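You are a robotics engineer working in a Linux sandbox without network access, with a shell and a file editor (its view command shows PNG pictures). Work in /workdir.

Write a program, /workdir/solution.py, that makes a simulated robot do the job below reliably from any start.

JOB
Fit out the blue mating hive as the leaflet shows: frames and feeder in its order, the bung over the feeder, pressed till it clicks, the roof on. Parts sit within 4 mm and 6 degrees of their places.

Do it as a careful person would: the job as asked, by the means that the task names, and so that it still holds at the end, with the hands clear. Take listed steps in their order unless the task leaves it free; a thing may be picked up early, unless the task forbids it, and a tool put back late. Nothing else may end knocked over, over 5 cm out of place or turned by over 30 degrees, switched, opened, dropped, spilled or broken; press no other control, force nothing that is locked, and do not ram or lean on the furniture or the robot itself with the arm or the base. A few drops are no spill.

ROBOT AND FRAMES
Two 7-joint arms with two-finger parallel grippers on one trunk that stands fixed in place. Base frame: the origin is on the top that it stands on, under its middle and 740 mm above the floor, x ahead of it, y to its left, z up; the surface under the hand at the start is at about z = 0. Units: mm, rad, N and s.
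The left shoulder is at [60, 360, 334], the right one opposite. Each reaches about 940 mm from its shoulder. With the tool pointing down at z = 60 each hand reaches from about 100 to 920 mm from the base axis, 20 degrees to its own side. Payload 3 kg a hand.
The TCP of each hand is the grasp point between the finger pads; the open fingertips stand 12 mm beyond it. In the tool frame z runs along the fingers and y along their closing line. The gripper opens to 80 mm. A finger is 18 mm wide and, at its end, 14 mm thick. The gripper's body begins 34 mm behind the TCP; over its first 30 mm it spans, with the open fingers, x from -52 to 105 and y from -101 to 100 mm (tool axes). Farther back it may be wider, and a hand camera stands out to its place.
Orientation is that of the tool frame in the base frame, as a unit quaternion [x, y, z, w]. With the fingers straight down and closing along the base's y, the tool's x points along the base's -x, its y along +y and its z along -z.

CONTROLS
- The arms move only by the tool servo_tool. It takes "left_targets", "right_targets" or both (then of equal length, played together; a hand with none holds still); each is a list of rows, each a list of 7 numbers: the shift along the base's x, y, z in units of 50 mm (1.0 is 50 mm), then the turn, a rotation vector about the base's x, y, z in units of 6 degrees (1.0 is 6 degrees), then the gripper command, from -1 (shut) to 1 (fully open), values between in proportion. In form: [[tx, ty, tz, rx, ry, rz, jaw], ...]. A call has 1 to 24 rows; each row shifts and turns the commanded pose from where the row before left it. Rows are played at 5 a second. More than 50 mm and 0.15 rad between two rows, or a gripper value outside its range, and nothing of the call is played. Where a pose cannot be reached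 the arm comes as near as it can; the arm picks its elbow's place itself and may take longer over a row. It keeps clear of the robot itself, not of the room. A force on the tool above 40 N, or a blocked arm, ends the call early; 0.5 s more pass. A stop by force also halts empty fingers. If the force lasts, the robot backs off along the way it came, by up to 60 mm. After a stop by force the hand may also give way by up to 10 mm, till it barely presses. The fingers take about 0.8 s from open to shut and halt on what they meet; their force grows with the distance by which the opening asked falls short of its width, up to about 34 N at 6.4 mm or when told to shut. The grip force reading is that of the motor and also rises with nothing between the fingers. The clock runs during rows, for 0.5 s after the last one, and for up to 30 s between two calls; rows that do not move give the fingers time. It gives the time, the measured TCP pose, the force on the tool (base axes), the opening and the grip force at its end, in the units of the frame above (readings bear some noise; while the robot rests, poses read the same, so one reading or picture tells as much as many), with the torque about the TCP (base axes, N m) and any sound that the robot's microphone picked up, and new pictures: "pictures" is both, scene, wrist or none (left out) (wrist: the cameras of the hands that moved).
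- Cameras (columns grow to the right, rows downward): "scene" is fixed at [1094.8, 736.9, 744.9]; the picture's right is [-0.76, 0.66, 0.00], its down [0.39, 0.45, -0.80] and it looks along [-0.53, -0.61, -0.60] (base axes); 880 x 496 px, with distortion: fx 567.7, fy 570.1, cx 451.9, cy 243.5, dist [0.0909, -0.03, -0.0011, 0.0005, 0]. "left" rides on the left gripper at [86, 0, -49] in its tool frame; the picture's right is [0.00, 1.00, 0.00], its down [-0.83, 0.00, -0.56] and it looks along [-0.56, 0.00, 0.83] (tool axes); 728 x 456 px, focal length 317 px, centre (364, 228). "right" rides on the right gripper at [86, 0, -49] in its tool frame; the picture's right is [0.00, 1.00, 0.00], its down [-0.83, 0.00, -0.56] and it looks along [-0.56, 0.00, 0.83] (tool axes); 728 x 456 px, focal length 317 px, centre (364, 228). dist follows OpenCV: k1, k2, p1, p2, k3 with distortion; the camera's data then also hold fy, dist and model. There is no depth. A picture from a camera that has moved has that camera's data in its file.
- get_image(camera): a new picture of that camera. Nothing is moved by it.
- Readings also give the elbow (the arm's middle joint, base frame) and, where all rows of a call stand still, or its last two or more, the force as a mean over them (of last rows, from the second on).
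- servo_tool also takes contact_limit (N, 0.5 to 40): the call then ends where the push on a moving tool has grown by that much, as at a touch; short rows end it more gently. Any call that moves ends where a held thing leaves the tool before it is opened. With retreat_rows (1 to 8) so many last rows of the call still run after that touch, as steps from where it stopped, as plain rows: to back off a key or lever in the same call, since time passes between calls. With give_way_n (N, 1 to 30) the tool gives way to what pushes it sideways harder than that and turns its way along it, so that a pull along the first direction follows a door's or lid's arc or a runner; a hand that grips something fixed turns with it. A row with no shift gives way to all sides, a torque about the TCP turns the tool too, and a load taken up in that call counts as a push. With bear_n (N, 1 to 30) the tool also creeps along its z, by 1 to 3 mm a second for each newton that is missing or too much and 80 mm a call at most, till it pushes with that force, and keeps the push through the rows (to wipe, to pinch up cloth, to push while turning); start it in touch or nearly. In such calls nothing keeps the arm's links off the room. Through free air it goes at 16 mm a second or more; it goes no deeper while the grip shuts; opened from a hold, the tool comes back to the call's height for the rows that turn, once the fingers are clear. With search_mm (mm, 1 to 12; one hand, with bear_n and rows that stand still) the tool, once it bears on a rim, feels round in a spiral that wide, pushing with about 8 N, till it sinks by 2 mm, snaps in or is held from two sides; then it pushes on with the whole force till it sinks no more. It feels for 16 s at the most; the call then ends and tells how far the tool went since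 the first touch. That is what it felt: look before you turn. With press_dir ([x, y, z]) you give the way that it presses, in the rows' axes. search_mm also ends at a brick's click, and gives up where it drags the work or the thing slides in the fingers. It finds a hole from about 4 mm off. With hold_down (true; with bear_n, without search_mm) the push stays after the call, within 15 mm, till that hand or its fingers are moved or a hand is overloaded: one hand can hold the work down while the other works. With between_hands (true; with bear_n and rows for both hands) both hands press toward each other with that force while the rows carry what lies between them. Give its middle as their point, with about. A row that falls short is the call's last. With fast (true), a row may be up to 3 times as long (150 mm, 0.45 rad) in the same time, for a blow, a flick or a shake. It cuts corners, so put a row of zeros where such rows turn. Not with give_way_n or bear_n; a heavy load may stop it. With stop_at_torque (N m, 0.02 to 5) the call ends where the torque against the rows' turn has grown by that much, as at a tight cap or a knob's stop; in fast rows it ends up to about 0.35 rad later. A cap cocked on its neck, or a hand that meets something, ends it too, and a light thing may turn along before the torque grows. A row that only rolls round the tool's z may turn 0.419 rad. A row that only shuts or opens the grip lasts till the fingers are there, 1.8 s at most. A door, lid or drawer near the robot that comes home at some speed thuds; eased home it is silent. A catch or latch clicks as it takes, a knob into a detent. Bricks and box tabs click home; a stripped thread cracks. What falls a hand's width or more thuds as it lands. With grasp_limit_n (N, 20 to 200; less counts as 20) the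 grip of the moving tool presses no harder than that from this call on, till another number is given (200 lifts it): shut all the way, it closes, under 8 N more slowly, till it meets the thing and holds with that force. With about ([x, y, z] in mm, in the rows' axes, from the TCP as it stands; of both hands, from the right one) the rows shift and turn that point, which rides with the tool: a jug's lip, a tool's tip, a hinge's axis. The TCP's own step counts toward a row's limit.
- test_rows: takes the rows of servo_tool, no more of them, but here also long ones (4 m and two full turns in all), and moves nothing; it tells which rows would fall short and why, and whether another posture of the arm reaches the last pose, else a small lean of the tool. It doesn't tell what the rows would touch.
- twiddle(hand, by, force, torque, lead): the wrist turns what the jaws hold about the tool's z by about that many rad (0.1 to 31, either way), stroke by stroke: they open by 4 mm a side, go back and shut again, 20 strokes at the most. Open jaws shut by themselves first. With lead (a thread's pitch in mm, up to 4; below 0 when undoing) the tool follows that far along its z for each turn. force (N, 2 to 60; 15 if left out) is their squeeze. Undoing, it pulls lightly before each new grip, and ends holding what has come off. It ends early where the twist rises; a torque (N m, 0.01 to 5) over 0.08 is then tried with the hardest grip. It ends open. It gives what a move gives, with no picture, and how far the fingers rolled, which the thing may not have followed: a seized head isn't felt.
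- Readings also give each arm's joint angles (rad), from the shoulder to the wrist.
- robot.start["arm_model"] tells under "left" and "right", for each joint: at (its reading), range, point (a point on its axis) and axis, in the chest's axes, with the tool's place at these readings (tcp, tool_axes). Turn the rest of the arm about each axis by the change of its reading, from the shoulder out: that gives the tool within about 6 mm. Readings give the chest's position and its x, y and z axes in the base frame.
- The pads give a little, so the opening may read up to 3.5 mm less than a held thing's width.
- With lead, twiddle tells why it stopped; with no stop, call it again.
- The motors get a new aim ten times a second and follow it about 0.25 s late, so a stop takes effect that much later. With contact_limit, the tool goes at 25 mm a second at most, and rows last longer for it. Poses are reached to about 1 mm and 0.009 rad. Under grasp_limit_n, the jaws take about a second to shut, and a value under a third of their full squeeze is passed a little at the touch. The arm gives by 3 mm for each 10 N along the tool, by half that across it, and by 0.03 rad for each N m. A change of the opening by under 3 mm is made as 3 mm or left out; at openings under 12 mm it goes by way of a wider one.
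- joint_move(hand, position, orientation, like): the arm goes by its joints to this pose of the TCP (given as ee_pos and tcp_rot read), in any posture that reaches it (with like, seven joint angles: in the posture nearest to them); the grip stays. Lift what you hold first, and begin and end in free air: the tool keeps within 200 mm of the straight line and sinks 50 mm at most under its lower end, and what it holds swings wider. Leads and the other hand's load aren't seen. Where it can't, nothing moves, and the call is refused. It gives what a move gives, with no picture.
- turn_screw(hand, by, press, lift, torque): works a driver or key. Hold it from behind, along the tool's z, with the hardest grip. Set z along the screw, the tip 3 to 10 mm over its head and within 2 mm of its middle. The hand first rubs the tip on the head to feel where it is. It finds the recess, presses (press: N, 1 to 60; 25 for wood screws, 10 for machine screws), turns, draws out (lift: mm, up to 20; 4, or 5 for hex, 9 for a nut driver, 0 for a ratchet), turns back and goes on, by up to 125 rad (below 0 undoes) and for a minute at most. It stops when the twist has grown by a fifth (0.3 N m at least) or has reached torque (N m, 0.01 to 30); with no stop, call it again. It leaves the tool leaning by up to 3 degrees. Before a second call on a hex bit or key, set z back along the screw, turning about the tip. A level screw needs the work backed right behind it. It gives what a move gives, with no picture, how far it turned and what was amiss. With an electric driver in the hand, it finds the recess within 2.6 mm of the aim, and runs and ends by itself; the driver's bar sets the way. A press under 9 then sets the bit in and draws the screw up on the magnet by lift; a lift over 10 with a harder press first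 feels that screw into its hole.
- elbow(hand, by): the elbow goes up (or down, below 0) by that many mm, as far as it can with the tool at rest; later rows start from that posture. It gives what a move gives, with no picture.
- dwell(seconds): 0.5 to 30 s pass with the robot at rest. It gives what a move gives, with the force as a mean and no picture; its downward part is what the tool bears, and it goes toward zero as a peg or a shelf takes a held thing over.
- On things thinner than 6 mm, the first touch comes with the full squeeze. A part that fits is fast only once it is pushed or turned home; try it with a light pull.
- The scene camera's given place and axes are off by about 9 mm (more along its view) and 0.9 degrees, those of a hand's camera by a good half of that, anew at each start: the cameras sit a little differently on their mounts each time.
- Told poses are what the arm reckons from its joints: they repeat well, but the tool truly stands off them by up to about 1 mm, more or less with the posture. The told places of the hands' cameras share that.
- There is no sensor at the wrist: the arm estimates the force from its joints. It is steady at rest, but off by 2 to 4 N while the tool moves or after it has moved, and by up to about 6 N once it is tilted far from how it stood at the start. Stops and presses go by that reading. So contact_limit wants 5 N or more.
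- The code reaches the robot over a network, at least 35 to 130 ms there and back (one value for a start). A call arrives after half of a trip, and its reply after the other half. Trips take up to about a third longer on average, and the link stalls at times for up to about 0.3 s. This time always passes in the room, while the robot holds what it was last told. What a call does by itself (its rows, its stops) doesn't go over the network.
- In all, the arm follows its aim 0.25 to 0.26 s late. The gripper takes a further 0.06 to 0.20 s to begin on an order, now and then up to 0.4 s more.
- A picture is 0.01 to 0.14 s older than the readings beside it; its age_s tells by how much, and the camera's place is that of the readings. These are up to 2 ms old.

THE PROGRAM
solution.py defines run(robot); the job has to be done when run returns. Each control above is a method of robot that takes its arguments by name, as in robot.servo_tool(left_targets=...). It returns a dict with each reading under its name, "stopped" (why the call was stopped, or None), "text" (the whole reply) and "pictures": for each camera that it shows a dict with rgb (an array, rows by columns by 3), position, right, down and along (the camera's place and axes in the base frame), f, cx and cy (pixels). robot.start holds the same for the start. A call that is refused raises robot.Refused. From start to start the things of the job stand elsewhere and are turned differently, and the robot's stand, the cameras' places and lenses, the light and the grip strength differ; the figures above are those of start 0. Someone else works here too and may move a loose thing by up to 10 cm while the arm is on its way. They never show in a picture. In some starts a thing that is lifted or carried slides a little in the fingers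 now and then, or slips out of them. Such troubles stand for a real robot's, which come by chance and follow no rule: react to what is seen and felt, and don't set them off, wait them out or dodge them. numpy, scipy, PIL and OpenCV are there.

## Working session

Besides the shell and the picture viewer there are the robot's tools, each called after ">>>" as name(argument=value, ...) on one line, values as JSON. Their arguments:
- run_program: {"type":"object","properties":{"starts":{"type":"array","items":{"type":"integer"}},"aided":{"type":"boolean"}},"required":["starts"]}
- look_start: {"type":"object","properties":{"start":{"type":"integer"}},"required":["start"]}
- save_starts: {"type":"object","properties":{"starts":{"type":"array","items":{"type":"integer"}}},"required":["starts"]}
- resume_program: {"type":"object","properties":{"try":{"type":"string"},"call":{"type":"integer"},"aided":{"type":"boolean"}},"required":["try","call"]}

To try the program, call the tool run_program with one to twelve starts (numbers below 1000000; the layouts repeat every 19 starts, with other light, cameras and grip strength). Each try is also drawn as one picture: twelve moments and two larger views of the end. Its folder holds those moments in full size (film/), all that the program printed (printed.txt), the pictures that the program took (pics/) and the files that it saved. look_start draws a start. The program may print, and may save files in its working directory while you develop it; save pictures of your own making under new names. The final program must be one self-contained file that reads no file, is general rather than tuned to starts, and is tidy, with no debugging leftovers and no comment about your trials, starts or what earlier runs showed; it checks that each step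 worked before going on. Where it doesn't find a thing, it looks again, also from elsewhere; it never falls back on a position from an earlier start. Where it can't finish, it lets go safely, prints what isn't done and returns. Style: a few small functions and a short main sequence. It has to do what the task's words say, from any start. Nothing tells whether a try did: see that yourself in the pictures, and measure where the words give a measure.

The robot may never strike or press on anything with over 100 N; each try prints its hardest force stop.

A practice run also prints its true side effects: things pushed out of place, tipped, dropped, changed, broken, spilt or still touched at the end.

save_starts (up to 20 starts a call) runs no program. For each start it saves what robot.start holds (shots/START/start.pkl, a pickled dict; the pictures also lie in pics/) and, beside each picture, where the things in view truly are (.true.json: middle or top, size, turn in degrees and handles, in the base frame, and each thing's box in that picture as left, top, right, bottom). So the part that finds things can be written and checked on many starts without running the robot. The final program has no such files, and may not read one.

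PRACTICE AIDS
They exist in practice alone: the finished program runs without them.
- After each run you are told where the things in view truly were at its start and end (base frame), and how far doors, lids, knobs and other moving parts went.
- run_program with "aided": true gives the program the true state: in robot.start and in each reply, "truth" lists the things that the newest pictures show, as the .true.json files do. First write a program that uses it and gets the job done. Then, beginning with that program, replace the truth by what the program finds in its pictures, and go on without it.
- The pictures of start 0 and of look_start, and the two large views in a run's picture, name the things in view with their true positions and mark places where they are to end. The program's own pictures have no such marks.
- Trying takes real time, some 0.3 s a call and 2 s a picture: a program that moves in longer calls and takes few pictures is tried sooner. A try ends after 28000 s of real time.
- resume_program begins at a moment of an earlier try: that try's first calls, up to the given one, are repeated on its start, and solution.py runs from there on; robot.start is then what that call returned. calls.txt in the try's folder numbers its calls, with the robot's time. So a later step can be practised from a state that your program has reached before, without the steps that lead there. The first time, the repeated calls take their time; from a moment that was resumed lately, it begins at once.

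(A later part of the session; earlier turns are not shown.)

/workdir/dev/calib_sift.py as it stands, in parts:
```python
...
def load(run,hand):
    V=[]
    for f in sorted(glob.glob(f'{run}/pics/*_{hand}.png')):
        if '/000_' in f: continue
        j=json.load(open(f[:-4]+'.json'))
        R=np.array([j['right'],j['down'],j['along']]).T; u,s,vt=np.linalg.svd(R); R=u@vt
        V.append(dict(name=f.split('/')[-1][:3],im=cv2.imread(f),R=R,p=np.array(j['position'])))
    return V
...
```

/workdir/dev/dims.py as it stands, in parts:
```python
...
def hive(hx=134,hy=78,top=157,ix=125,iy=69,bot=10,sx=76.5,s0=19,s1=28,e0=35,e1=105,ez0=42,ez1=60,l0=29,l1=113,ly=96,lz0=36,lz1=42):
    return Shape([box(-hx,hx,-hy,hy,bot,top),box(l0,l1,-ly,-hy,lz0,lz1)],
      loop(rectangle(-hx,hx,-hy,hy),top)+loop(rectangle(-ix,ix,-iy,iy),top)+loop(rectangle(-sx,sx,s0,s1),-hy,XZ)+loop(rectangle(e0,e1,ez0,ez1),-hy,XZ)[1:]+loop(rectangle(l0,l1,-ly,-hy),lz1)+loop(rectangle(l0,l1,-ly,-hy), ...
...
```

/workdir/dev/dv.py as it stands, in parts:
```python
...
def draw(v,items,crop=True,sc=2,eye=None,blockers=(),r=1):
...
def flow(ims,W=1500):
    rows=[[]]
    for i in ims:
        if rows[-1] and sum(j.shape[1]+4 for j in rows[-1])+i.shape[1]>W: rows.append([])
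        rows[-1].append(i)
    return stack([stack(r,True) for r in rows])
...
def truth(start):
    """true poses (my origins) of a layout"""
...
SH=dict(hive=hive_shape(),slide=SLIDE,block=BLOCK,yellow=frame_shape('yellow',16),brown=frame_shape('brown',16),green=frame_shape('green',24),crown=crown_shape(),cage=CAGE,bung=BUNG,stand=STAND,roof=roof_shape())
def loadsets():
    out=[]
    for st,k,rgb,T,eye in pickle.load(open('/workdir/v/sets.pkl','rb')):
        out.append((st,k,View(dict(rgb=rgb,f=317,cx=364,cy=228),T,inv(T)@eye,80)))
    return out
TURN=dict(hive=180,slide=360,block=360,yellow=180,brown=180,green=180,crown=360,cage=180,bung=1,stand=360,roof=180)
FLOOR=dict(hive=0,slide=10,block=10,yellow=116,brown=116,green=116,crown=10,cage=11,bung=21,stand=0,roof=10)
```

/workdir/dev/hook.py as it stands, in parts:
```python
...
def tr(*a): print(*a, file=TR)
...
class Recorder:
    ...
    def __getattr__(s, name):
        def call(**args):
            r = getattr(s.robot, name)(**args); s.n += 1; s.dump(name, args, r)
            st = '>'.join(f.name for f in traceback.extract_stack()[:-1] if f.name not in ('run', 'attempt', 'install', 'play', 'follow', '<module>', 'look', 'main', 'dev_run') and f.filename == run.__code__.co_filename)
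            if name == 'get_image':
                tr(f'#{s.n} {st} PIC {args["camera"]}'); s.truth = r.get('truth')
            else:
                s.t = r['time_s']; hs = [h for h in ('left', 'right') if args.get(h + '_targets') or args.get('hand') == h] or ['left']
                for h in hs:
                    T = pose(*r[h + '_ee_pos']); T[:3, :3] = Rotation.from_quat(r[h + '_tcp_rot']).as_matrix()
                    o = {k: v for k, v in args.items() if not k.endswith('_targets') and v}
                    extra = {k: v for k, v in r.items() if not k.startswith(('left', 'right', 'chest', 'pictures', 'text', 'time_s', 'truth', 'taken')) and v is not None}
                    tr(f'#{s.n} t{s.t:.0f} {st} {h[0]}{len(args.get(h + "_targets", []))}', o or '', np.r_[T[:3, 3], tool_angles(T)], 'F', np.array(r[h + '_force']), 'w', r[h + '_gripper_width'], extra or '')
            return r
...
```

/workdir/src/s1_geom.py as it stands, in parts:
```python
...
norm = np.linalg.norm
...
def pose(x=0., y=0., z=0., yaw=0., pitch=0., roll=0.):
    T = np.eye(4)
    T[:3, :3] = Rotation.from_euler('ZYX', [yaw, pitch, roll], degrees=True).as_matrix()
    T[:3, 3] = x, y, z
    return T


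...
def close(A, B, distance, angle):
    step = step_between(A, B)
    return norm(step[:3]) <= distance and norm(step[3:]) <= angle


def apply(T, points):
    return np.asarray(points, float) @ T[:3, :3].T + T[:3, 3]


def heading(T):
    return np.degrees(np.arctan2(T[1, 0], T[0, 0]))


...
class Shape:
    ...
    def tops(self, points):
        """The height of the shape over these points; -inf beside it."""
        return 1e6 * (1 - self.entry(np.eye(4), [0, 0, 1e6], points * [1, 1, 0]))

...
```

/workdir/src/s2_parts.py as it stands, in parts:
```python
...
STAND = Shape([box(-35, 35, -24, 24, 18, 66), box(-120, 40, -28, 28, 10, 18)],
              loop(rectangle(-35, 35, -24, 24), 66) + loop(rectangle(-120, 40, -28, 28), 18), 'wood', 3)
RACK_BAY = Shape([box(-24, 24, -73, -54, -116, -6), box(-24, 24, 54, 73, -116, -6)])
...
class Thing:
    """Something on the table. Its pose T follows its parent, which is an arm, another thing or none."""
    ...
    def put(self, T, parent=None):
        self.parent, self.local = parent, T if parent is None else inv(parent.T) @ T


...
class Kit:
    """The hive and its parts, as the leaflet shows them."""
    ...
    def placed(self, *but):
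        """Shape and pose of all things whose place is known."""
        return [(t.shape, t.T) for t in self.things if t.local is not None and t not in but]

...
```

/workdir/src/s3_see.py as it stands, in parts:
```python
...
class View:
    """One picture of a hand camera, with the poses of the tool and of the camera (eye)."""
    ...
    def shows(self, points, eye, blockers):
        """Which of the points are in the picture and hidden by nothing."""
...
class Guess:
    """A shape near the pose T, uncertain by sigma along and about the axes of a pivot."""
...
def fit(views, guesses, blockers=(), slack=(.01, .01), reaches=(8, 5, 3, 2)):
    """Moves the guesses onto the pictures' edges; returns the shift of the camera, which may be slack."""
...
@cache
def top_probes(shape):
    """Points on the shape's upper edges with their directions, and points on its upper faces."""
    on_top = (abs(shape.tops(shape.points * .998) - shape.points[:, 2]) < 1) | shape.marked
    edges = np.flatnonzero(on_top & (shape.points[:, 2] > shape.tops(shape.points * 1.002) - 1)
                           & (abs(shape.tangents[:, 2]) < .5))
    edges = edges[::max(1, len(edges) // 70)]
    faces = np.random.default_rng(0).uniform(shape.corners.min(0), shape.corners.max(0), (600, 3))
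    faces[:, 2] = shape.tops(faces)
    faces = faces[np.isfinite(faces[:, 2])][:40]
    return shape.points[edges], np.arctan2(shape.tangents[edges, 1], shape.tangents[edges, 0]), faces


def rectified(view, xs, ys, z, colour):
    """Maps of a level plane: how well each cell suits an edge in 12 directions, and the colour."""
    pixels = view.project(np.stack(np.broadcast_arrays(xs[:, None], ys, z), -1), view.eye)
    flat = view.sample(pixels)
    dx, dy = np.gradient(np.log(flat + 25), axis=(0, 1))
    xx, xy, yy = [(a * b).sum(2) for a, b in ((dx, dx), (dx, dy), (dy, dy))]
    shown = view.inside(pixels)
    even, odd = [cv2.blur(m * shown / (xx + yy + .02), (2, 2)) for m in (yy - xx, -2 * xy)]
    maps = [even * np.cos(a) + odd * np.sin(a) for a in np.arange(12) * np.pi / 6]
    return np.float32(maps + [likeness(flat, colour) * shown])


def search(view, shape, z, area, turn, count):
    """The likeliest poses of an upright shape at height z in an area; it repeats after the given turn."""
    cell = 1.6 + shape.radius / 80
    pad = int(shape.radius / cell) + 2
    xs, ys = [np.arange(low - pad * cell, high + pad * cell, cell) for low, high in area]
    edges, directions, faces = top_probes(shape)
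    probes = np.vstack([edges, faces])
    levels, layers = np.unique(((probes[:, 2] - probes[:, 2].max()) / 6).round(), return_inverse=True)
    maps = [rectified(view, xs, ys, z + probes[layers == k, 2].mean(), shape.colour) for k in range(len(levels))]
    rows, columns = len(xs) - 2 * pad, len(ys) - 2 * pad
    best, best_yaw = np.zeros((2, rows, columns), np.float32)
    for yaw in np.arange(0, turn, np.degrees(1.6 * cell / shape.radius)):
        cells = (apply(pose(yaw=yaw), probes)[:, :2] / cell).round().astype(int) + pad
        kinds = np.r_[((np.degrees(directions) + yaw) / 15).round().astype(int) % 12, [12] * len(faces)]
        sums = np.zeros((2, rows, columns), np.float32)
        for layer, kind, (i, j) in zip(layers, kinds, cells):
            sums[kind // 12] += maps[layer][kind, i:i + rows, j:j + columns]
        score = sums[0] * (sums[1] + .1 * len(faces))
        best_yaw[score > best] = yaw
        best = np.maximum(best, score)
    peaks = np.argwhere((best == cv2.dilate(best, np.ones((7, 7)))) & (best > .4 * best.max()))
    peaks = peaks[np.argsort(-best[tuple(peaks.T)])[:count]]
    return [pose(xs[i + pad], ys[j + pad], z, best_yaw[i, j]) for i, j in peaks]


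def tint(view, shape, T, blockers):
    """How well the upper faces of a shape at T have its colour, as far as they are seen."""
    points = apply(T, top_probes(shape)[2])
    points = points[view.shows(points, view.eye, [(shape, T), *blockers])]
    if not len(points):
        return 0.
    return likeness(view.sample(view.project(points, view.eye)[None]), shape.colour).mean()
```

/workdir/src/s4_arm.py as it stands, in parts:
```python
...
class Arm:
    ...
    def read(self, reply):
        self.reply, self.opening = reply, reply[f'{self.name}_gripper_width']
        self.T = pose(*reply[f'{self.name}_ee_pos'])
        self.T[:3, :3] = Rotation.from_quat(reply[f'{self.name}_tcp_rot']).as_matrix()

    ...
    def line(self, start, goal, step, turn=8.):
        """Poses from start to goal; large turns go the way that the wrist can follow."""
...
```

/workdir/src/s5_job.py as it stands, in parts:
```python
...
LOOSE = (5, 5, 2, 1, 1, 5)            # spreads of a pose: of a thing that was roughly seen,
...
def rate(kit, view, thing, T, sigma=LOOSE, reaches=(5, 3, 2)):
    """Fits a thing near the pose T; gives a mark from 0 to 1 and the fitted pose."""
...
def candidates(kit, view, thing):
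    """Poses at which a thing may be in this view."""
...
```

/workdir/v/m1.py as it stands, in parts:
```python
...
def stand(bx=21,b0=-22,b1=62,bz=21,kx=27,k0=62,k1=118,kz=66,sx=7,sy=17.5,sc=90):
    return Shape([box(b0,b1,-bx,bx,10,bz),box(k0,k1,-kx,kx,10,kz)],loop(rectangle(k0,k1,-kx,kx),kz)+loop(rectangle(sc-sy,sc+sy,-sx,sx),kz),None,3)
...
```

```bash
cd /workdir && cat > dev/tr.sh <<'E'
#!/bin/bash
# compact trace: dev/tr.sh run from to
sed -E 's/"(left|right) joints allow[^]]*\],? ?//; s/.stops so far.: .[^N]*N.,? ?//; s/\{.fast.: True\}/fast/; s/\{.contact_limit.: ([0-9]+)\}/cl\1/; s/, .stopped in row [0-9]+ \([a-z ]*\).: ("[^"]*"|\x27[^\x27]*\x27)//; s/stopped in row ([0-9]+) \([a-z ]*\): /r\1 /; s/the force on the tool changed by as much as was asked[^"]*/TOUCH/; s/; the commanded pose[^\x27"]*//; s/\{\}//; s/ +/ /g; s/\[ /[/g; s/-0\.0([] ])/0\1/g; s/\.0([] ])/\1/g' /workdir/runs/$1*/trace.txt | awk -v a=${2:-0} -v b=${3:-9999} '/^#/{n=substr($1,2)+0} n>=a&&n<=b' | cut -c1-${W:-200}
E
sed -i "s/if not k.startswith(('left', 'right', 'chest'/if not k.startswith(('stops so', 'stopped in', 'left', 'right', 'chest'/" dev/hook.py; dev/tr.sh 007_start6 25 49 | grep -v -e seated; dev/tr.sh 007_start6 73 85
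```

```text
#25 t56 insert>travel l18 [403.2 265.8 273.9 -1.2 15.2 0.2] F [-0.1 -2.2 -1.5] w 15.7 
#26 insert>line_up PIC left
 line_up wood 81/114 [402.9 247.4 249.1 88.7 -0.1 -0.1] moved [0 -0.2 0 0.1 0.1 0]
 line_up blue 73/75 [402.6 247 -0.1 88.5 0 0] moved [-0.4 0.1 -0.1 0 0 0.1]
 rel [0.4 -0.2 249.2 0.2 -0.1 -0.1]
#27 t58 insert>move l6 [403.9 264.8 193.2 -1.2 15.2 0.2] F [-1.1 -1 0] w 15.7 
#28 insert>line_up PIC left
 line_up wood 97/114 [403.5 246.4 168.3 88.7 -0.1 -0.2] moved [0 0 -0.2 -0.1 0 0]
 line_up blue 68/95 [402.8 247 0.1 88.5 0 0] moved [0 -0.2 0.2 0 0 -0.1]
 rel [-0.6 -0.7 168.2 0.2 0 -0.2]
#29 t58 insert>move l2 [403.2 265.6 185.3 -1.9 15.6 -0.3] F [-0.8 -0.8 0.5] w 15.7 
#30 t60 insert>feel l7 cl9 [402.8 265.4 175.9 -1.7 15.3 0.2] F [-0.3 -1 -0.9] w 15.7 
#31 t62 insert>feel l2 cl9 [403.7 265.5 175.1 -1.4 15.4 0] F [-1.6 -1 0] w 15.7 {'stopped': "r2 TOUCH"}
#32 t63 let_go>fingers l1 [403.6 265.5 175 -1.4 15.4 0] F [-0.6 -1 0.7] w 35.8 
#33 t64 let_go>move l4 [406.4 265.1 245 -1.4 15.3 0] F [-0.4 -0.1 0.4] w 35.8 
 rel [0.4 -0.5 150.1 0 0 0]
 rel [-0.2 -0.9 158.4 0 0.1 -0.1]
=== 9 queen cage from call 34
#35 t69 take>travel l20 fast [579.3 -29 140.1 -173.9 -0.5 -0.1] F [-0.1 0.4 1.2] w 31.7 
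#36 take PIC left
 put take queen cage [576.8 -30.1 13.1 94.6 -0.1 -0.1] mark 0.86
#37 t70 take>move l2 [576.8 -29.8 118.6 -175.3 0.3 -0.1] F [-1.5 -0.4 0.9] w 31.7 
#38 t72 take>feel l8 cl9 [577.3 -30.5 83.3 -175.8 0.3 -0.1] F [-0.9 0.2 0.4] w 31.7 
#39 t74 take>fingers l1 [577.4 -30.5 83.4 -175.8 0.3 -0.1] F [-0.9 0.3 0.5] w 12.2 
 put take queen cage [576.9 -30.4 13.1 94.2 -0.1 -0.1] mark 0.86
#40 t75 take l3 [577.1 -30.9 107.5 -175.8 0.2 -0.1] F [0.3 0.2 -0.2] w 12.2 
#41 t78 insert>travel l16 [402.3 211.1 264.7 178.7 0.2 0.3] F [0.4 -0.6 0.6] w 12 
#42 insert>line_up PIC left
 line_up orange 62/77 [402.8 210.7 194.3 88.7 0.3 0.3] moved [0 -1.2 -0.1 0.3 0 0]
 line_up wood 263/305 [403 247.3 149.6 88.5 0 0] moved [0.7 -0.2 0.4 0 -0.1 0]
 rel [-36.6 -0.9 44.7 0.2 0.4 0.4]
#43 t80 insert>move l3 [401.9 211.2 238.2 178.7 0.6 -0.1] F [-1 0.3 0.6] w 12 
#44 insert>line_up PIC left
 line_up orange 60/77 [403 211.3 167.7 88.7 -0.1 0] moved [0 -0.1 -0.1 0 0 0]
 line_up wood 178/213 [403.3 247.6 149.9 88.5 -0.1 -0.1] moved [0.4 -0.3 0.4 0 0 0]
 rel [-36.3 -0.6 17.8 0.2 -0.1 0.1]
#45 t81 insert>move l2 [400.4 211.3 231.2 178.2 0.5 -0.1] F [-0.3 0 1.2] w 12 
#46 t83 insert>feel l6 cl9 [401.1 212.2 221.3 178.6 0.9 0.1] F [-2.3 1.1 0.3] w 12 
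#47 t86 insert>feel l12 cl9 [401.1 212.1 178.5 178.7 0.7 -0.4] F [-0.2 0.2 1.4] w 12 {'stopped': "r12 TOUCH"}
#48 t92 insert l1 {'bear_n': 12, 'search_mm': 4, 'press_dir': [0, 0, -1]} [399.3 212.2 178.4 178.7 0.6 -0.2] F [0.1 -0.2 1.4] w 12 {'stopped': 'r1 the force on the tool passed its limit at 40 N (the r
#49 t93 let_go>fingers l1 [399.3 212.2 178.3 178.7 0.6 -0.2] F [0.1 0.1 1] w 32 
#73 t139 take>travel r16 fast [595.2 -260 144.1 128.5 -0.1 -0.2] F [-1.4 1.7 -2] w 35.8 
#74 take PIC right
 put take roof [596.5 -259.8 12.2 128.4 0 -0.1] mark 0.81
#75 t140 take>move r2 [596.8 -259.4 118.5 128.6 0 0.3] F [-1.2 0.2 -1.1] w 35.8 
#76 t142 take>feel r7 cl9 [596.3 -260.2 84.6 128.6 -0.1 -0.2] F [-1 1.1 -1.2] w 35.8 
#77 t143 take>fingers r1 [596.2 -260.1 85.2 128.6 0.1 -0.2] F [-0.1 0.8 1.8] w 15.9 
 put take roof [596.3 -260 12.2 128.6 0 -0.2] mark 0.81
#78 t144 take r3 [595.5 -260.1 108.2 128.6 0 -0.1] F [-0.8 -0.1 -5.7] w 15.9 
#79 t149 insert>travel r21 [400.9 246.9 272.6 88.4 0.2 -0.3] F [-0.5 0.6 -3.3] w 15.9 
#80 insert>line_up PIC right
 line_up metal 159/161 [401.3 246.1 199.6 88.3 0.1 -0.3] moved [-0.7 0 0 0 0 0]
 line_up blue 0/0 [400.9 246.4 0.4 88.6 0 0] moved [0 0 0 0 0 0]
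 rel [-0.4 -0.3 199.2 -0.2 0.1 -0.3]
#81 t150 insert>move r3 [401.1 246.2 234 88.4 0 0.3] F [-0.3 -0.3 -4.7] w 15.9 
#82 t152 insert>feel r7 cl9 [401 247.4 223.9 88.9 0.3 0] F [-0.5 0.6 -3] w 15.9 
#83 t154 insert>feel r7 cl9 [401.2 247.1 220.5 88.7 -0.2 0] F [-1.6 -1.1 -1.3] w 15.9 {'stopped': "r5 TOUCH"}
#84 t171 insert r1 {'bear_n': 12, 'search_mm': 4, 'press_dir': [0, 0, -1]} [399.5 241.2 219.6 92.8 0.2 0.3] F [-6.5 3.8 3.3] w 15.9 {'the right tool went since the first touch': [-1.6, -5.9, -1], }
#85 t173 let_go>fingers r1 [399.3 241.2 219.7 92.8 0 0.2] F [-1.2 -1.7 -1.2] w 35.8 
```

```bash
cd /workdir && export OMP_NUM_THREADS=1 && cat >> dev/dv.py <<'E'
import zlib
def readlog(run):
    f=open(glob.glob(f'/workdir/runs/{run}*/log.pkl')[0],'rb'); L=[]
    while True:
        try: L.append(pickle.load(f))
        except EOFError: return L
def runviews(run,mounts=None):
    """call number -> View, with .hand and .truth"""
    d=glob.glob(f'/workdir/runs/{run}*')[0]; L=readlog(run); V={}
    if mounts is None:
        S=pickle.load(open(sorted(glob.glob(d+'/state_*.pkl'))[0],'rb')); mounts=dict(zip(('left','right'),[m for m,_ in S['arms']]))
    pics={}
    for f in glob.glob(d+'/pics/*.png'):
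        im=np.ascontiguousarray(cv2.imread(f)[...,::-1]); pics[zlib.crc32(im.tobytes())]=im
    for n,(name,args,r) in enumerate(L):
        if name!='get_image': last=r; continue
        h=args['camera']; p=dict(r['pictures'][h]); p['rgb']=pics[p['rgb']]
        T=pose(*last[h+'_ee_pos']); T[:3,:3]=Rotation.from_quat(last[h+'_tcp_rot']).as_matrix()
        v=V[n]=View(p,T,mounts[h],last[h+'_gripper_width']); v.hand=h; v.truth=r.get('truth')
    return V
def loadkit(f):
    S=pickle.load(open(glob.glob('/workdir/runs/'+f)[0],'rb')); k=Kit()
    while len(k.things)<len(S['things']): k.things.append(Thing('rack',RACK_BAY,0,180))
    for t,(l,p) in zip(k.things,S['things']): t.local,t.parent=l,None if p is None else k.things[p]
    return k
def P6(T): return np.r_[T[:3,3],Rotation.from_matrix(T[:3,:3]).as_euler('ZYX',degrees=True)].round(1)
def show(v,sc=1): return cv2.resize((255*(v.rgb[...,::-1]/255)**.8).astype(np.uint8),None,fx=sc,fy=sc,interpolation=cv2.INTER_CUBIC)
E
cat > v/t10.py <<'E'
exec(open('dev/dv.py').read())
V=runviews('007_start1'); print(V[4].truth[0], [ (t['name'],t['size']) for t in V[4].truth])
cv2.imwrite('v/a.png',flow([show(V[n]) for n in (2,4,52,63,69,74)]))
E
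python3 v/t10.py
```

```text
{'name': 'hive body', 'centre': [392.0, 190.0, 79.0], 'size': [268.0, 174.0, 157.0], 'yaw': 92.0, 'tilt': 0, 'foot_top_z': [0.0, 157.0]} [('hive body', [268.0, 174.0, 157.0]), ('floor slide', [151.0, 176.0, 22.0]), ('entrance block', [78.0, 49.0, 20.0]), ('yellow wax frame', [18.0, 134.0, 94.0]), ('brown comb frame', [18.0, 134.0, 94.0]), ('brown comb frame', [18.0, 134.0, 94.0]), ('yellow wax frame', [18.0, 134.0, 94.0]), ('yellow wax frame', [18.0, 134.0, 94.0]), ('frame feeder', [24.0, 134.0, 94.0]), ('crown board', [248.0, 137.0, 28.0]), ('queen cage', [22.0, 44.0, 72.0]), ('hive roof', [292.0, 184.0, 78.0]), ('cork bung', [34.0, 34.0, 22.0])]
```

View /workdir/v/a.png

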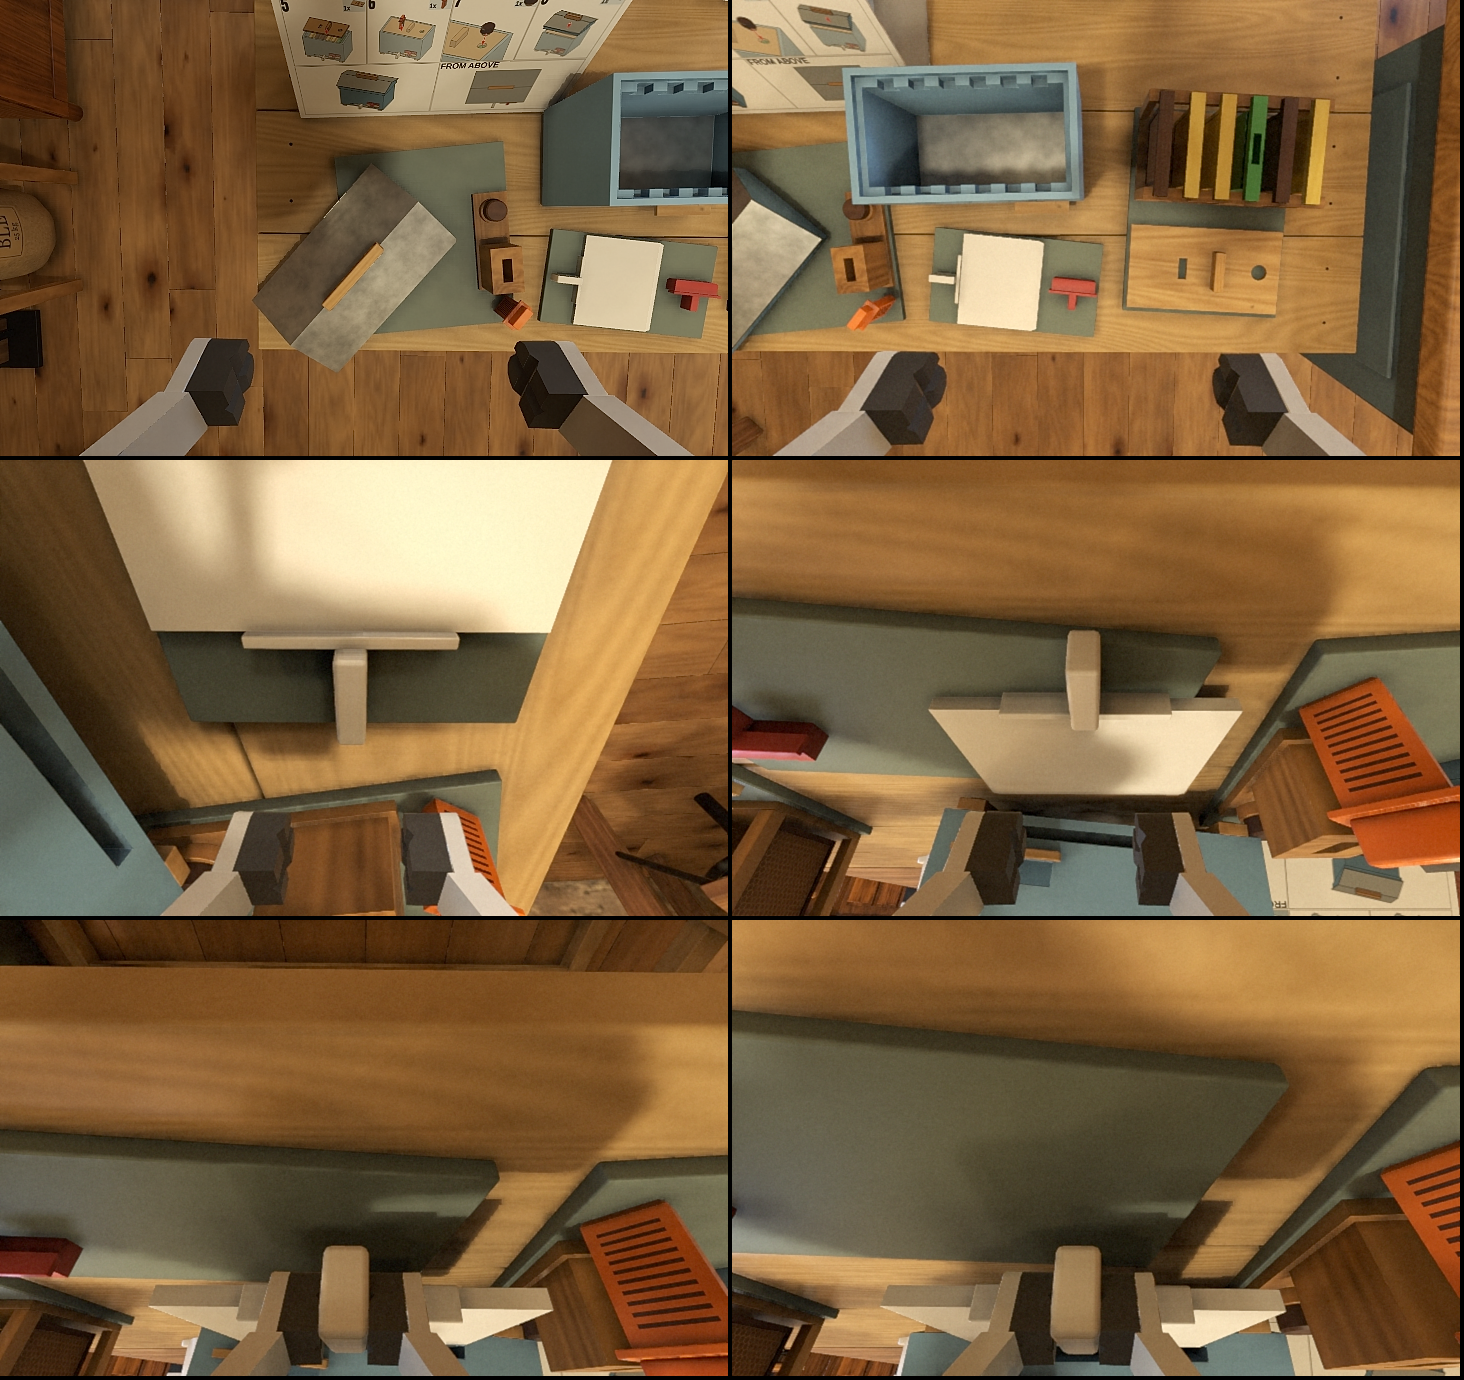

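```bash
cd /workdir && export OMP_NUM_THREADS=1 && cat >> dev/dv.py <<'E'
def overviews():
    out=[(st,[v for s,k,v in loadsets() if s==st and k[0]==1]) for st in (5,15,2,10,13,9)]
    for r in sorted(glob.glob('/workdir/runs/*/state_*.pkl')):
        d=r.split('/')[-2]
        if d not in [o[-1] for o in out if len(o)>2]:
            V=runviews(d)
            if 2 in V and 4 in V: out.append((int(d.split('start')[1]),[V[2],V[4]],d))
    return [o[:2] for o in out]
E
cat > v/t11.py <<'E'
exec(open('dev/dv.py').read())
cv2.setNumThreads(1)
for st,vs in overviews():
    TT=dict(truth(st)); kit=Kit(); kit.hive.put(TT['hive'])
    for v in vs:
        R=[(rate(kit,v,kit.stand,T)) for T in candidates(kit,v,kit.stand)]
        g=Guess(STAND,TT['stand'],LOOSE); fit([v],[g],kit.placed(),reaches=(5,3,2))
        print(st,'true: %.2f sup %.2f tint %.2f'%(rate(kit,v,kit.stand,TT['stand'])[0],g.support,tint(v,STAND,g.T,())),' '.join('%s%.2f'%('*'*int(close(T,TT['stand'],6,5)),m) for m,T in R))
E
python3 v/t11.py
```

```text
5 true: 0.85 sup 0.94 tint 0.77 *0.85 0.36 0.29 0.57 0.36
5 true: 0.75 sup 0.91 tint 0.56 *0.74 0.49 0.33 0.40 0.47
15 true: 0.82 sup 0.86 tint 0.91 *0.82 0.43 0.38 0.48 0.48
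15 true: 0.78 sup 0.93 tint 0.61 *0.78 0.38 0.52 0.49 0.44
2 true: 0.00 sup 0.00 tint 0.00 0.57 0.51 0.46 0.52 0.53
2 true: 0.69 sup 0.92 tint 0.37 0.39 0.52 0.34 0.38 0.34
10 true: 0.86 sup 0.91 tint 0.87 *0.85 0.31 0.37 0.58 0.52
10 true: 0.68 sup 0.80 tint 0.63 0.42 0.48 0.43 0.52 *0.68
13 true: 0.87 sup 0.90 tint 0.92 *0.87 0.50 0.48 0.57 0.51
13 true: 0.76 sup 0.91 tint 0.58 0.53 *0.76 0.47 0.61 0.39
9 true: 0.88 sup 0.90 tint 0.94 *0.88 0.38 0.59 0.50 0.41
9 true: 0.85 sup 0.95 tint 0.74 0.53 0.53 0.49 0.41 0.50
0 true: 0.80 sup 0.86 tint 0.83 *0.81 0.53 0.44 0.48 0.39
0 true: 0.67 sup 0.78 tint 0.67 0.62 0.32 0.34 0.57 0.38
1 true: 0.73 sup 0.83 tint 0.69 0.47 0.23 0.41 0.38 0.32
1 true: 0.85 sup 0.92 tint 0.63 0.45 0.41 0.44 0.37 0.69
6 true: 0.74 sup 0.83 tint 0.73 *0.77 0.49 0.42 0.37 0.50
6 true: 0.82 sup 0.91 tint 0.75 0.32 *0.83 0.43 0.31 0.43
9 true: 0.81 sup 0.88 tint 0.80 0.40 0.48 0.49 0.48 0.43
9 true: 0.85 sup 0.90 tint 0.87 0.53 0.34 0.28 0.43 0.46
```

```bash
cd /workdir && export OMP_NUM_THREADS=1 && python3 - <<'E'
s=open('src/s3_see.py').read()
a=s.index("@cache\ndef top_probes"); b=s.index("def rectified")
s=s[:a]+'''@cache
def top_probes(shape):
    """Points on the shape's upper edges with their directions, on its upper faces, and just beside it."""
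    on_top = (abs(shape.tops(shape.points * .998) - shape.points[:, 2]) < 1) | shape.marked
    edges = np.flatnonzero(on_top & (shape.points[:, 2] > shape.tops(shape.points * 1.002) - 1)
                           & (abs(shape.tangents[:, 2]) < .5))
    edges = edges[::max(1, len(edges) // 70)]
    points = np.random.default_rng(0).uniform(shape.corners.min(0) - 12, shape.corners.max(0) + 12, (1500, 3))
    points[:, 2] = shape.tops(points)
    over = np.isfinite(points[:, 2])
    beside = points[~over][:40]
    beside[:, 2] = points[over, 2].min()
    return shape.points[edges], np.arctan2(*shape.tangents[edges, 1::-1].T), points[over][:40], beside


'''+s[b:]
s=s.replace("""    pad = int(shape.radius / cell) + 2
""","""    pad = int((shape.radius + 20) / cell)
""")
s=s.replace("""    edges, directions, faces = top_probes(shape)
    probes = np.vstack([edges, faces])
""","""    edges, directions, faces, beside = top_probes(shape)
    probes = np.vstack([edges, faces, beside])
    roles = np.repeat((0, 1, 2), (len(edges), len(faces), len(beside)))
""")
s=s.replace("""[12] * len(faces)]
        sums = np.zeros((2, rows, columns), np.float32)
        for layer, kind, (i, j) in zip(layers, kinds, cells):
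            sums[kind // 12] += maps[layer][kind, i:i + rows, j:j + columns]
        score = sums[0] * (sums[1] + .1 * len(faces))
""","""[12] * 80]
        sums = np.zeros((3, rows, columns), np.float32)
        for role, layer, kind, (i, j) in zip(roles, layers, kinds, cells):
            sums[role] += maps[layer][kind, i:i + rows, j:j + columns]
        score = sums[0] * (sums[1] + 4) * (44 - sums[2])
""")
open('src/s3_see.py','w').write(s)
E
cat > v/t11.py <<'E'
exec(open('dev/dv.py').read())
cv2.setNumThreads(1)
names=dict(hive='hive',stand='stand',slide='slide',block='block',crown='crown',cage='cage',bung='bung',roof='roof')
for st,vs in overviews():
    TT=dict(truth(st)); line=[]
    for n in ('hive','stand','green','slide','block','crown','cage','bung','roof'):
        kit=Kit(); th=kit.frames[-1] if n=='green' else getattr(kit,n)
        if n!='hive': kit.hive.put(TT['hive'])
        if n in('cage','bung'): kit.stand.put(TT['stand'])
        R=[]; t=time.time()
        for v in vs:
            for k,T in enumerate(candidates(kit,v,th)):
                m,T=rate(kit,v,th,T); ok=norm((T-TT[n])[:2,3])<8 and (n=='bung' or abs((heading(T)-heading(TT[n])+TURN[n]/2)%TURN[n]-TURN[n]/2)<6); R.append((m,ok,k))
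        tr=max([r for r in R if r[1]],default=(0,0,9)); fa=max([r[0] for r in R if not r[1]],default=0)
        line.append('%s %.2f(%d)/%.2f'%(n,tr[0],tr[2],fa))
    print('%2d'%st,*line)
E
time python3 v/t11.py
```

```text
 5 hive 0.76(0)/0.54 stand 0.81(0)/0.48 green 0.95(0)/0.46 slide 0.93(0)/0.73 block 0.89(0)/0.40 crown 0.88(2)/0.55 cage 0.83(0)/0.52 bung 0.76(2)/0.55 roof 0.89(0)/0.57
15 hive 0.81(0)/0.39 stand 0.81(0)/0.53 green 0.92(0)/0.38 slide 0.98(0)/0.80 block 0.80(0)/0.57 crown 0.79(0)/0.44 cage 0.88(0)/0.35 bung 0.79(0)/0.52 roof 0.94(0)/0.19
 2 hive 0.87(0)/0.55 stand 0.75(0)/0.45 green 0.92(0)/0.56 slide 0.89(0)/0.74 block 0.95(0)/0.64 crown 0.95(1)/0.53 cage 0.89(0)/0.60 bung 0.56(5)/0.46 roof 0.88(0)/0.60
10 hive 0.91(0)/0.49 stand 0.85(0)/0.44 green 0.94(0)/0.59 slide 0.92(0)/0.75 block 0.95(0)/0.47 crown 0.78(0)/0.58 cage 0.88(0)/0.57 bung 0.77(0)/0.57 roof 0.92(0)/0.63
13 hive 0.93(0)/0.53 stand 0.84(0)/0.62 green 0.00(9)/0.87 slide 0.93(0)/0.65 block 0.95(0)/0.52 crown 0.00(9)/0.72 cage 0.92(0)/0.54 bung 0.74(4)/0.56 roof 0.96(0)/0.69
 9 hive 0.89(1)/0.53 stand 0.89(3)/0.59 green 0.92(0)/0.59 slide 0.94(0)/0.77 block 0.87(0)/0.54 crown 0.00(9)/0.72 cage 0.90(0)/0.56 bung 0.80(1)/0.52 roof 0.94(0)/0.58
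 0 hive 0.87(2)/0.51 stand 0.79(4)/0.53 green 0.94(0)/0.56 slide 0.95(0)/0.56 block 0.77(0)/0.42 crown 0.96(0)/0.55 cage 0.00(9)/0.62 bung 0.73(0)/0.54 roof 0.81(1)/0.44
 1 hive 0.87(0)/0.57 stand 0.86(4)/0.70 green 0.94(0)/0.48 slide 0.96(0)/0.77 block 0.87(0)/0.63 crown 0.96(0)/0.60 cage 0.85(0)/0.49 bung 0.87(0)/0.51 roof 0.94(0)/0.62
 6 hive 0.77(0)/0.62 stand 0.79(2)/0.53 green 0.93(0)/0.49 slide 0.91(0)/0.68 block 0.93(0)/0.55 crown 0.90(0)/0.50 cage 0.86(0)/0.57 bung 0.83(0)/0.00 roof 0.94(0)/0.64
 9 hive 0.41(0)/0.56 stand 0.00(9)/0.53 green 0.94(0)/0.38 slide 0.93(0)/0.65 block 0.97(0)/0.59 crown 0.96(0)/0.59 cage 0.82(1)/0.63 bung 0.74(1)/0.43 roof 0.97(0)/0.64
real	1m8.343s
user	1m7.635s
sys	0m0.680s
```

```bash
cd /workdir && export OMP_NUM_THREADS=1 && cat > v/t12.py <<'E'
exec(open('dev/dv.py').read())
O=overviews(); ims=[]
for i in (4,5,9):
    st,vs=O[i]; TT=truth(st)
    for v in vs: ims.append(draw(v,[(SH[n],T) for n,T in TT if n in('hive','stand','green','crown')],crop=False,sc=1,r=.6))
cv2.imwrite('v/a.png',flow(ims))
E
python3 v/t12.py; dev/tr.sh 007_start9 0 6
```

```text
#1 t3 survey>travel r10 fast [519.9 -230.8 453.2 0.1 30.1 0] F [-2.3 -0.3 -0.4] w 80 
#2 survey PIC right
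#3 t5 survey>travel l8 fast [519.5 340.9 453.3 -0.1 29.8 -0.3] F [-0.1 2.1 1.3] w 80 
#4 survey PIC left
 put spot hive body [390.5 240.2 -0.8 85.7 -0.1 -0.3] mark 0.88
#5 t8 survey>calibrate>use>park>travel l10 fast [319.6 599.3 430.2 -2.1 0.1 0.3] F [2.8 -1.4 0.5] w 80 
#6 t12 survey>calibrate>travel r13 fast [299.1 213.3 314.7 15.9 0 -0.1] F [-1.8 -1.5 -2] w 80 
```

View /workdir/v/a.png

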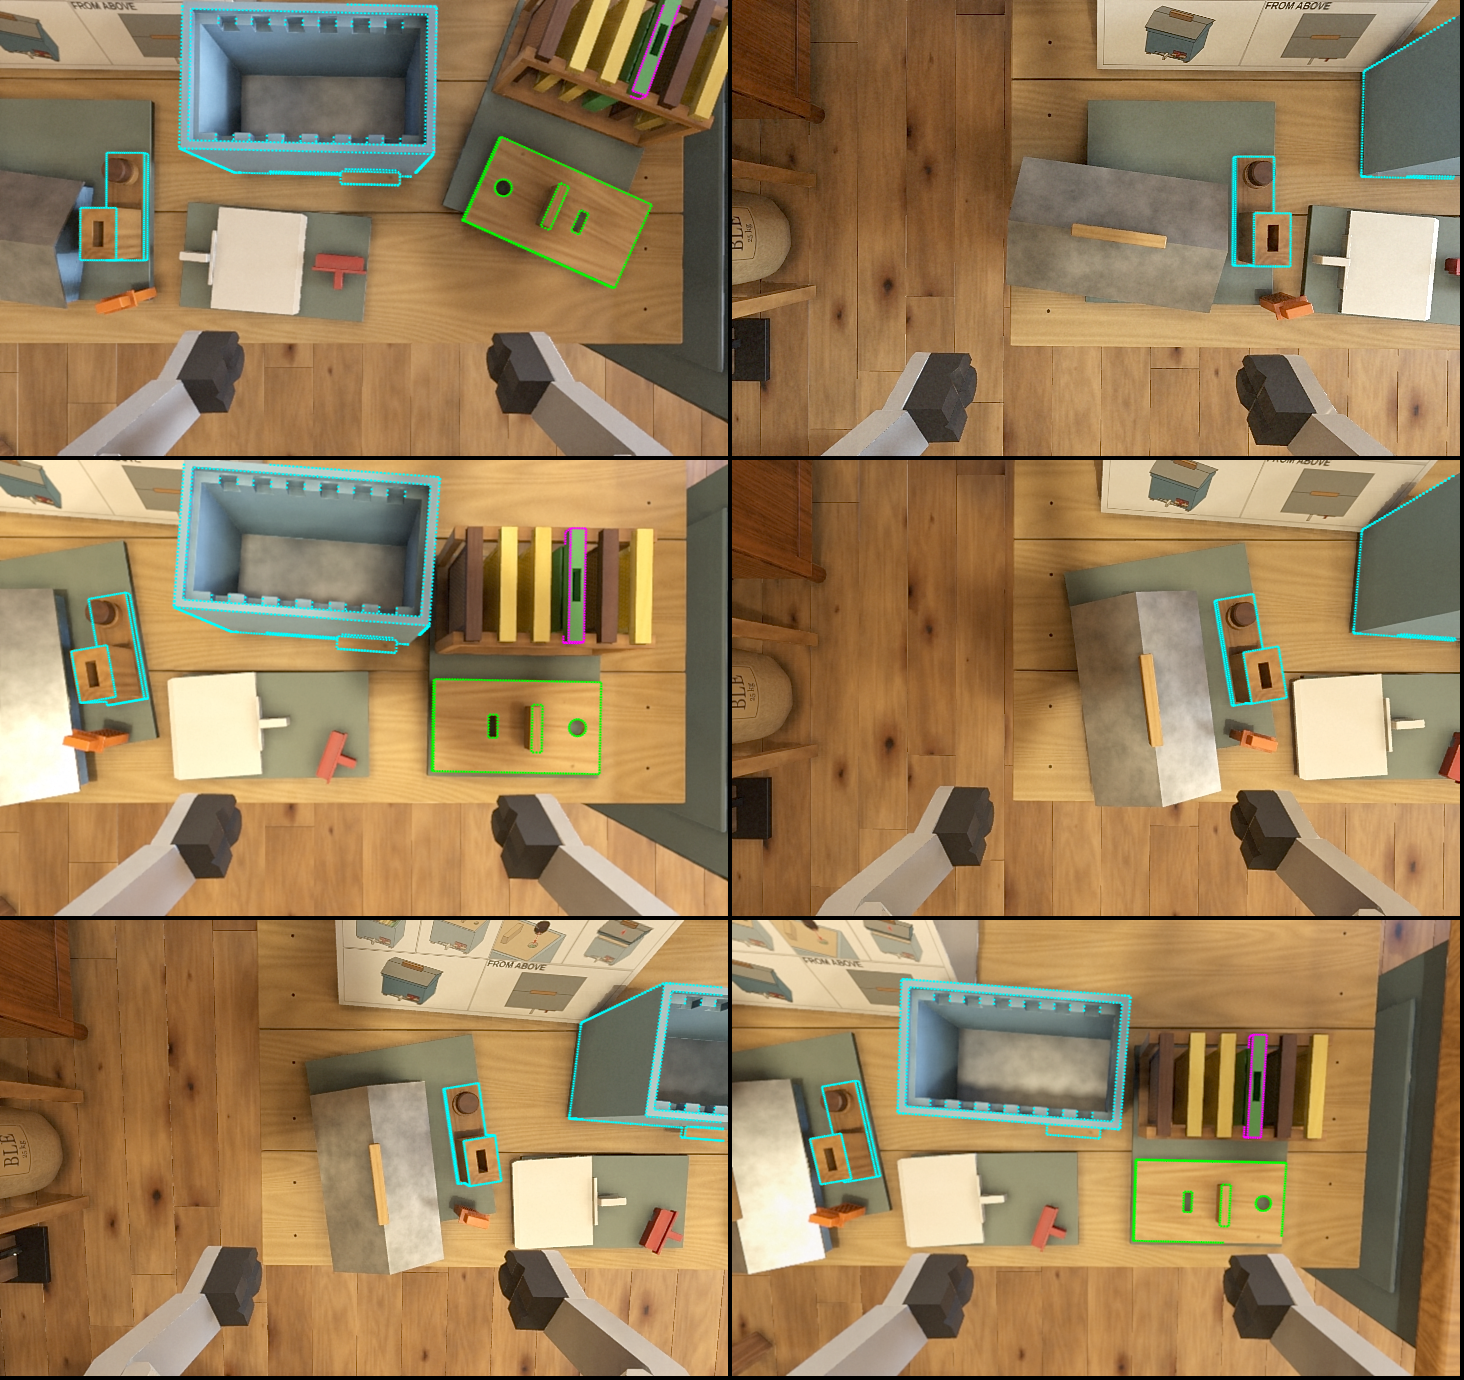

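```bash
cd /workdir && export OMP_NUM_THREADS=1 && cat > v/t13.py <<'E'
exec(open('dev/dv.py').read())
cv2.setNumThreads(1)
src=open('src/s3_see.py').read(); src=src[src.index('def search'):src.index('def tint')].replace("(best > .4 * best.max())","(best > .1 * best.max())")
O=overviews()
for f in sys.argv[1:]:
    exec(src.replace("sums[0] * (sums[1] + 4) * (44 - sums[2])",f))
    print(f)
    for n in ('hive','stand','crown','roof','cage','bung'):
        line=[]
        for st,vs in O:
            TT=dict(truth(st)); rk=[]
            for v in vs:
                if v.shows(apply(TT[n],top_probes(SH[n])[0]),v.eye,()).mean()<.8: continue
                y=v.eye[1,3]; C=search(v,SH[n],FLOOR[n],((180,760),(y-560,y+560)),TURN[n],40)
                ok=[k for k,T in enumerate(C) if norm((T-TT[n])[:2,3])<9 and (n=='bung' or abs((heading(T)-heading(TT[n])+TURN[n]/2)%TURN[n]-TURN[n]/2)<8)]
                rk.append(str(ok[0]) if ok else 'X')
            line.append(','.join(rk) or '-')
        print('  ',n,*line)
E
(python3 v/t13.py "sums[0]*(sums[1]+4)" "sums[0]*(sums[1]+4)*(44-sums[2])" > v/o1.txt & python3 v/t13.py "sums[0]*abs(sums[0])*(sums[1]+10)" "sums[0]*abs(sums[0])*(sums[1]+10)*(70-sums[2])" > v/o2.txt; wait); cat v/o1.txt v/o2.txt
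```

```text
sums[0]*(sums[1]+4)
   hive - - 0 0 0 0 0 0 0 0
   stand 0,0 0,0 4 0,0 0,0 0,4 0,X 10,13 0,2 8,6
   crown 0 0 0 0 0 0 0 0 0 0
   roof 0 0 0 0 0 0 0 0 0 0
   cage 0,0 0,0 0 0,0 0,0 0,0 35 0 0,0 0,0
   bung 0,0 0,0 10 0,0 0,0 0,0 0,15 0,0 0,0 0,0
sums[0]*(sums[1]+4)*(44-sums[2])
   hive - - 0 0 0 1 0 0 X 0
   stand 0,0 0,0 0 0,0 0,0 0,3 4,X 25,4 5,2 5,7
   crown 2 0 1 0 X X 0 0 0 0
   roof 0 0 0 0 0 0 1 0 0 0
   cage 0,0 0,0 0 0,0 0,0 0,0 14 0 0,7 0,1
   bung 0,0 0,0 6 0,0 0,0 0,0 0,6 0,0 0,0 0,0
sums[0]*abs(sums[0])*(sums[1]+10)
   hive - - 0 0 0 0 0 0 0 0
   stand 0,0 0,0 0 0,0 0,0 0,3 0,X 7,7 0,4 7,8
   crown 0 0 0 0 0 0 0 0 0 0
   roof 0 0 0 0 0 0 0 0 0 0
   cage 0,0 0,0 0 0,0 0,0 0,0 8 0 0,0 0,0
   bung 0,0 0,0 2 0,0 0,0 0,0 0,15 0,0 0,0 0,0
sums[0]*abs(sums[0])*(sums[1]+10)*(70-sums[2])
   hive - - 0 0 0 0 0 0 0 0
   stand 0,0 0,0 0 0,0 0,0 0,4 0,X 12,5 0,2 5,7
   crown 0 0 0 0 0 0 0 0 0 0
   roof 0 0 0 0 0 0 0 0 0 0
   cage 0,0 0,0 0 0,0 0,0 0,0 4 0 0,2 0,1
   bung 0,0 0,0 1 0,0 0,0 0,0 0,9 0,0 0,0 0,0
```

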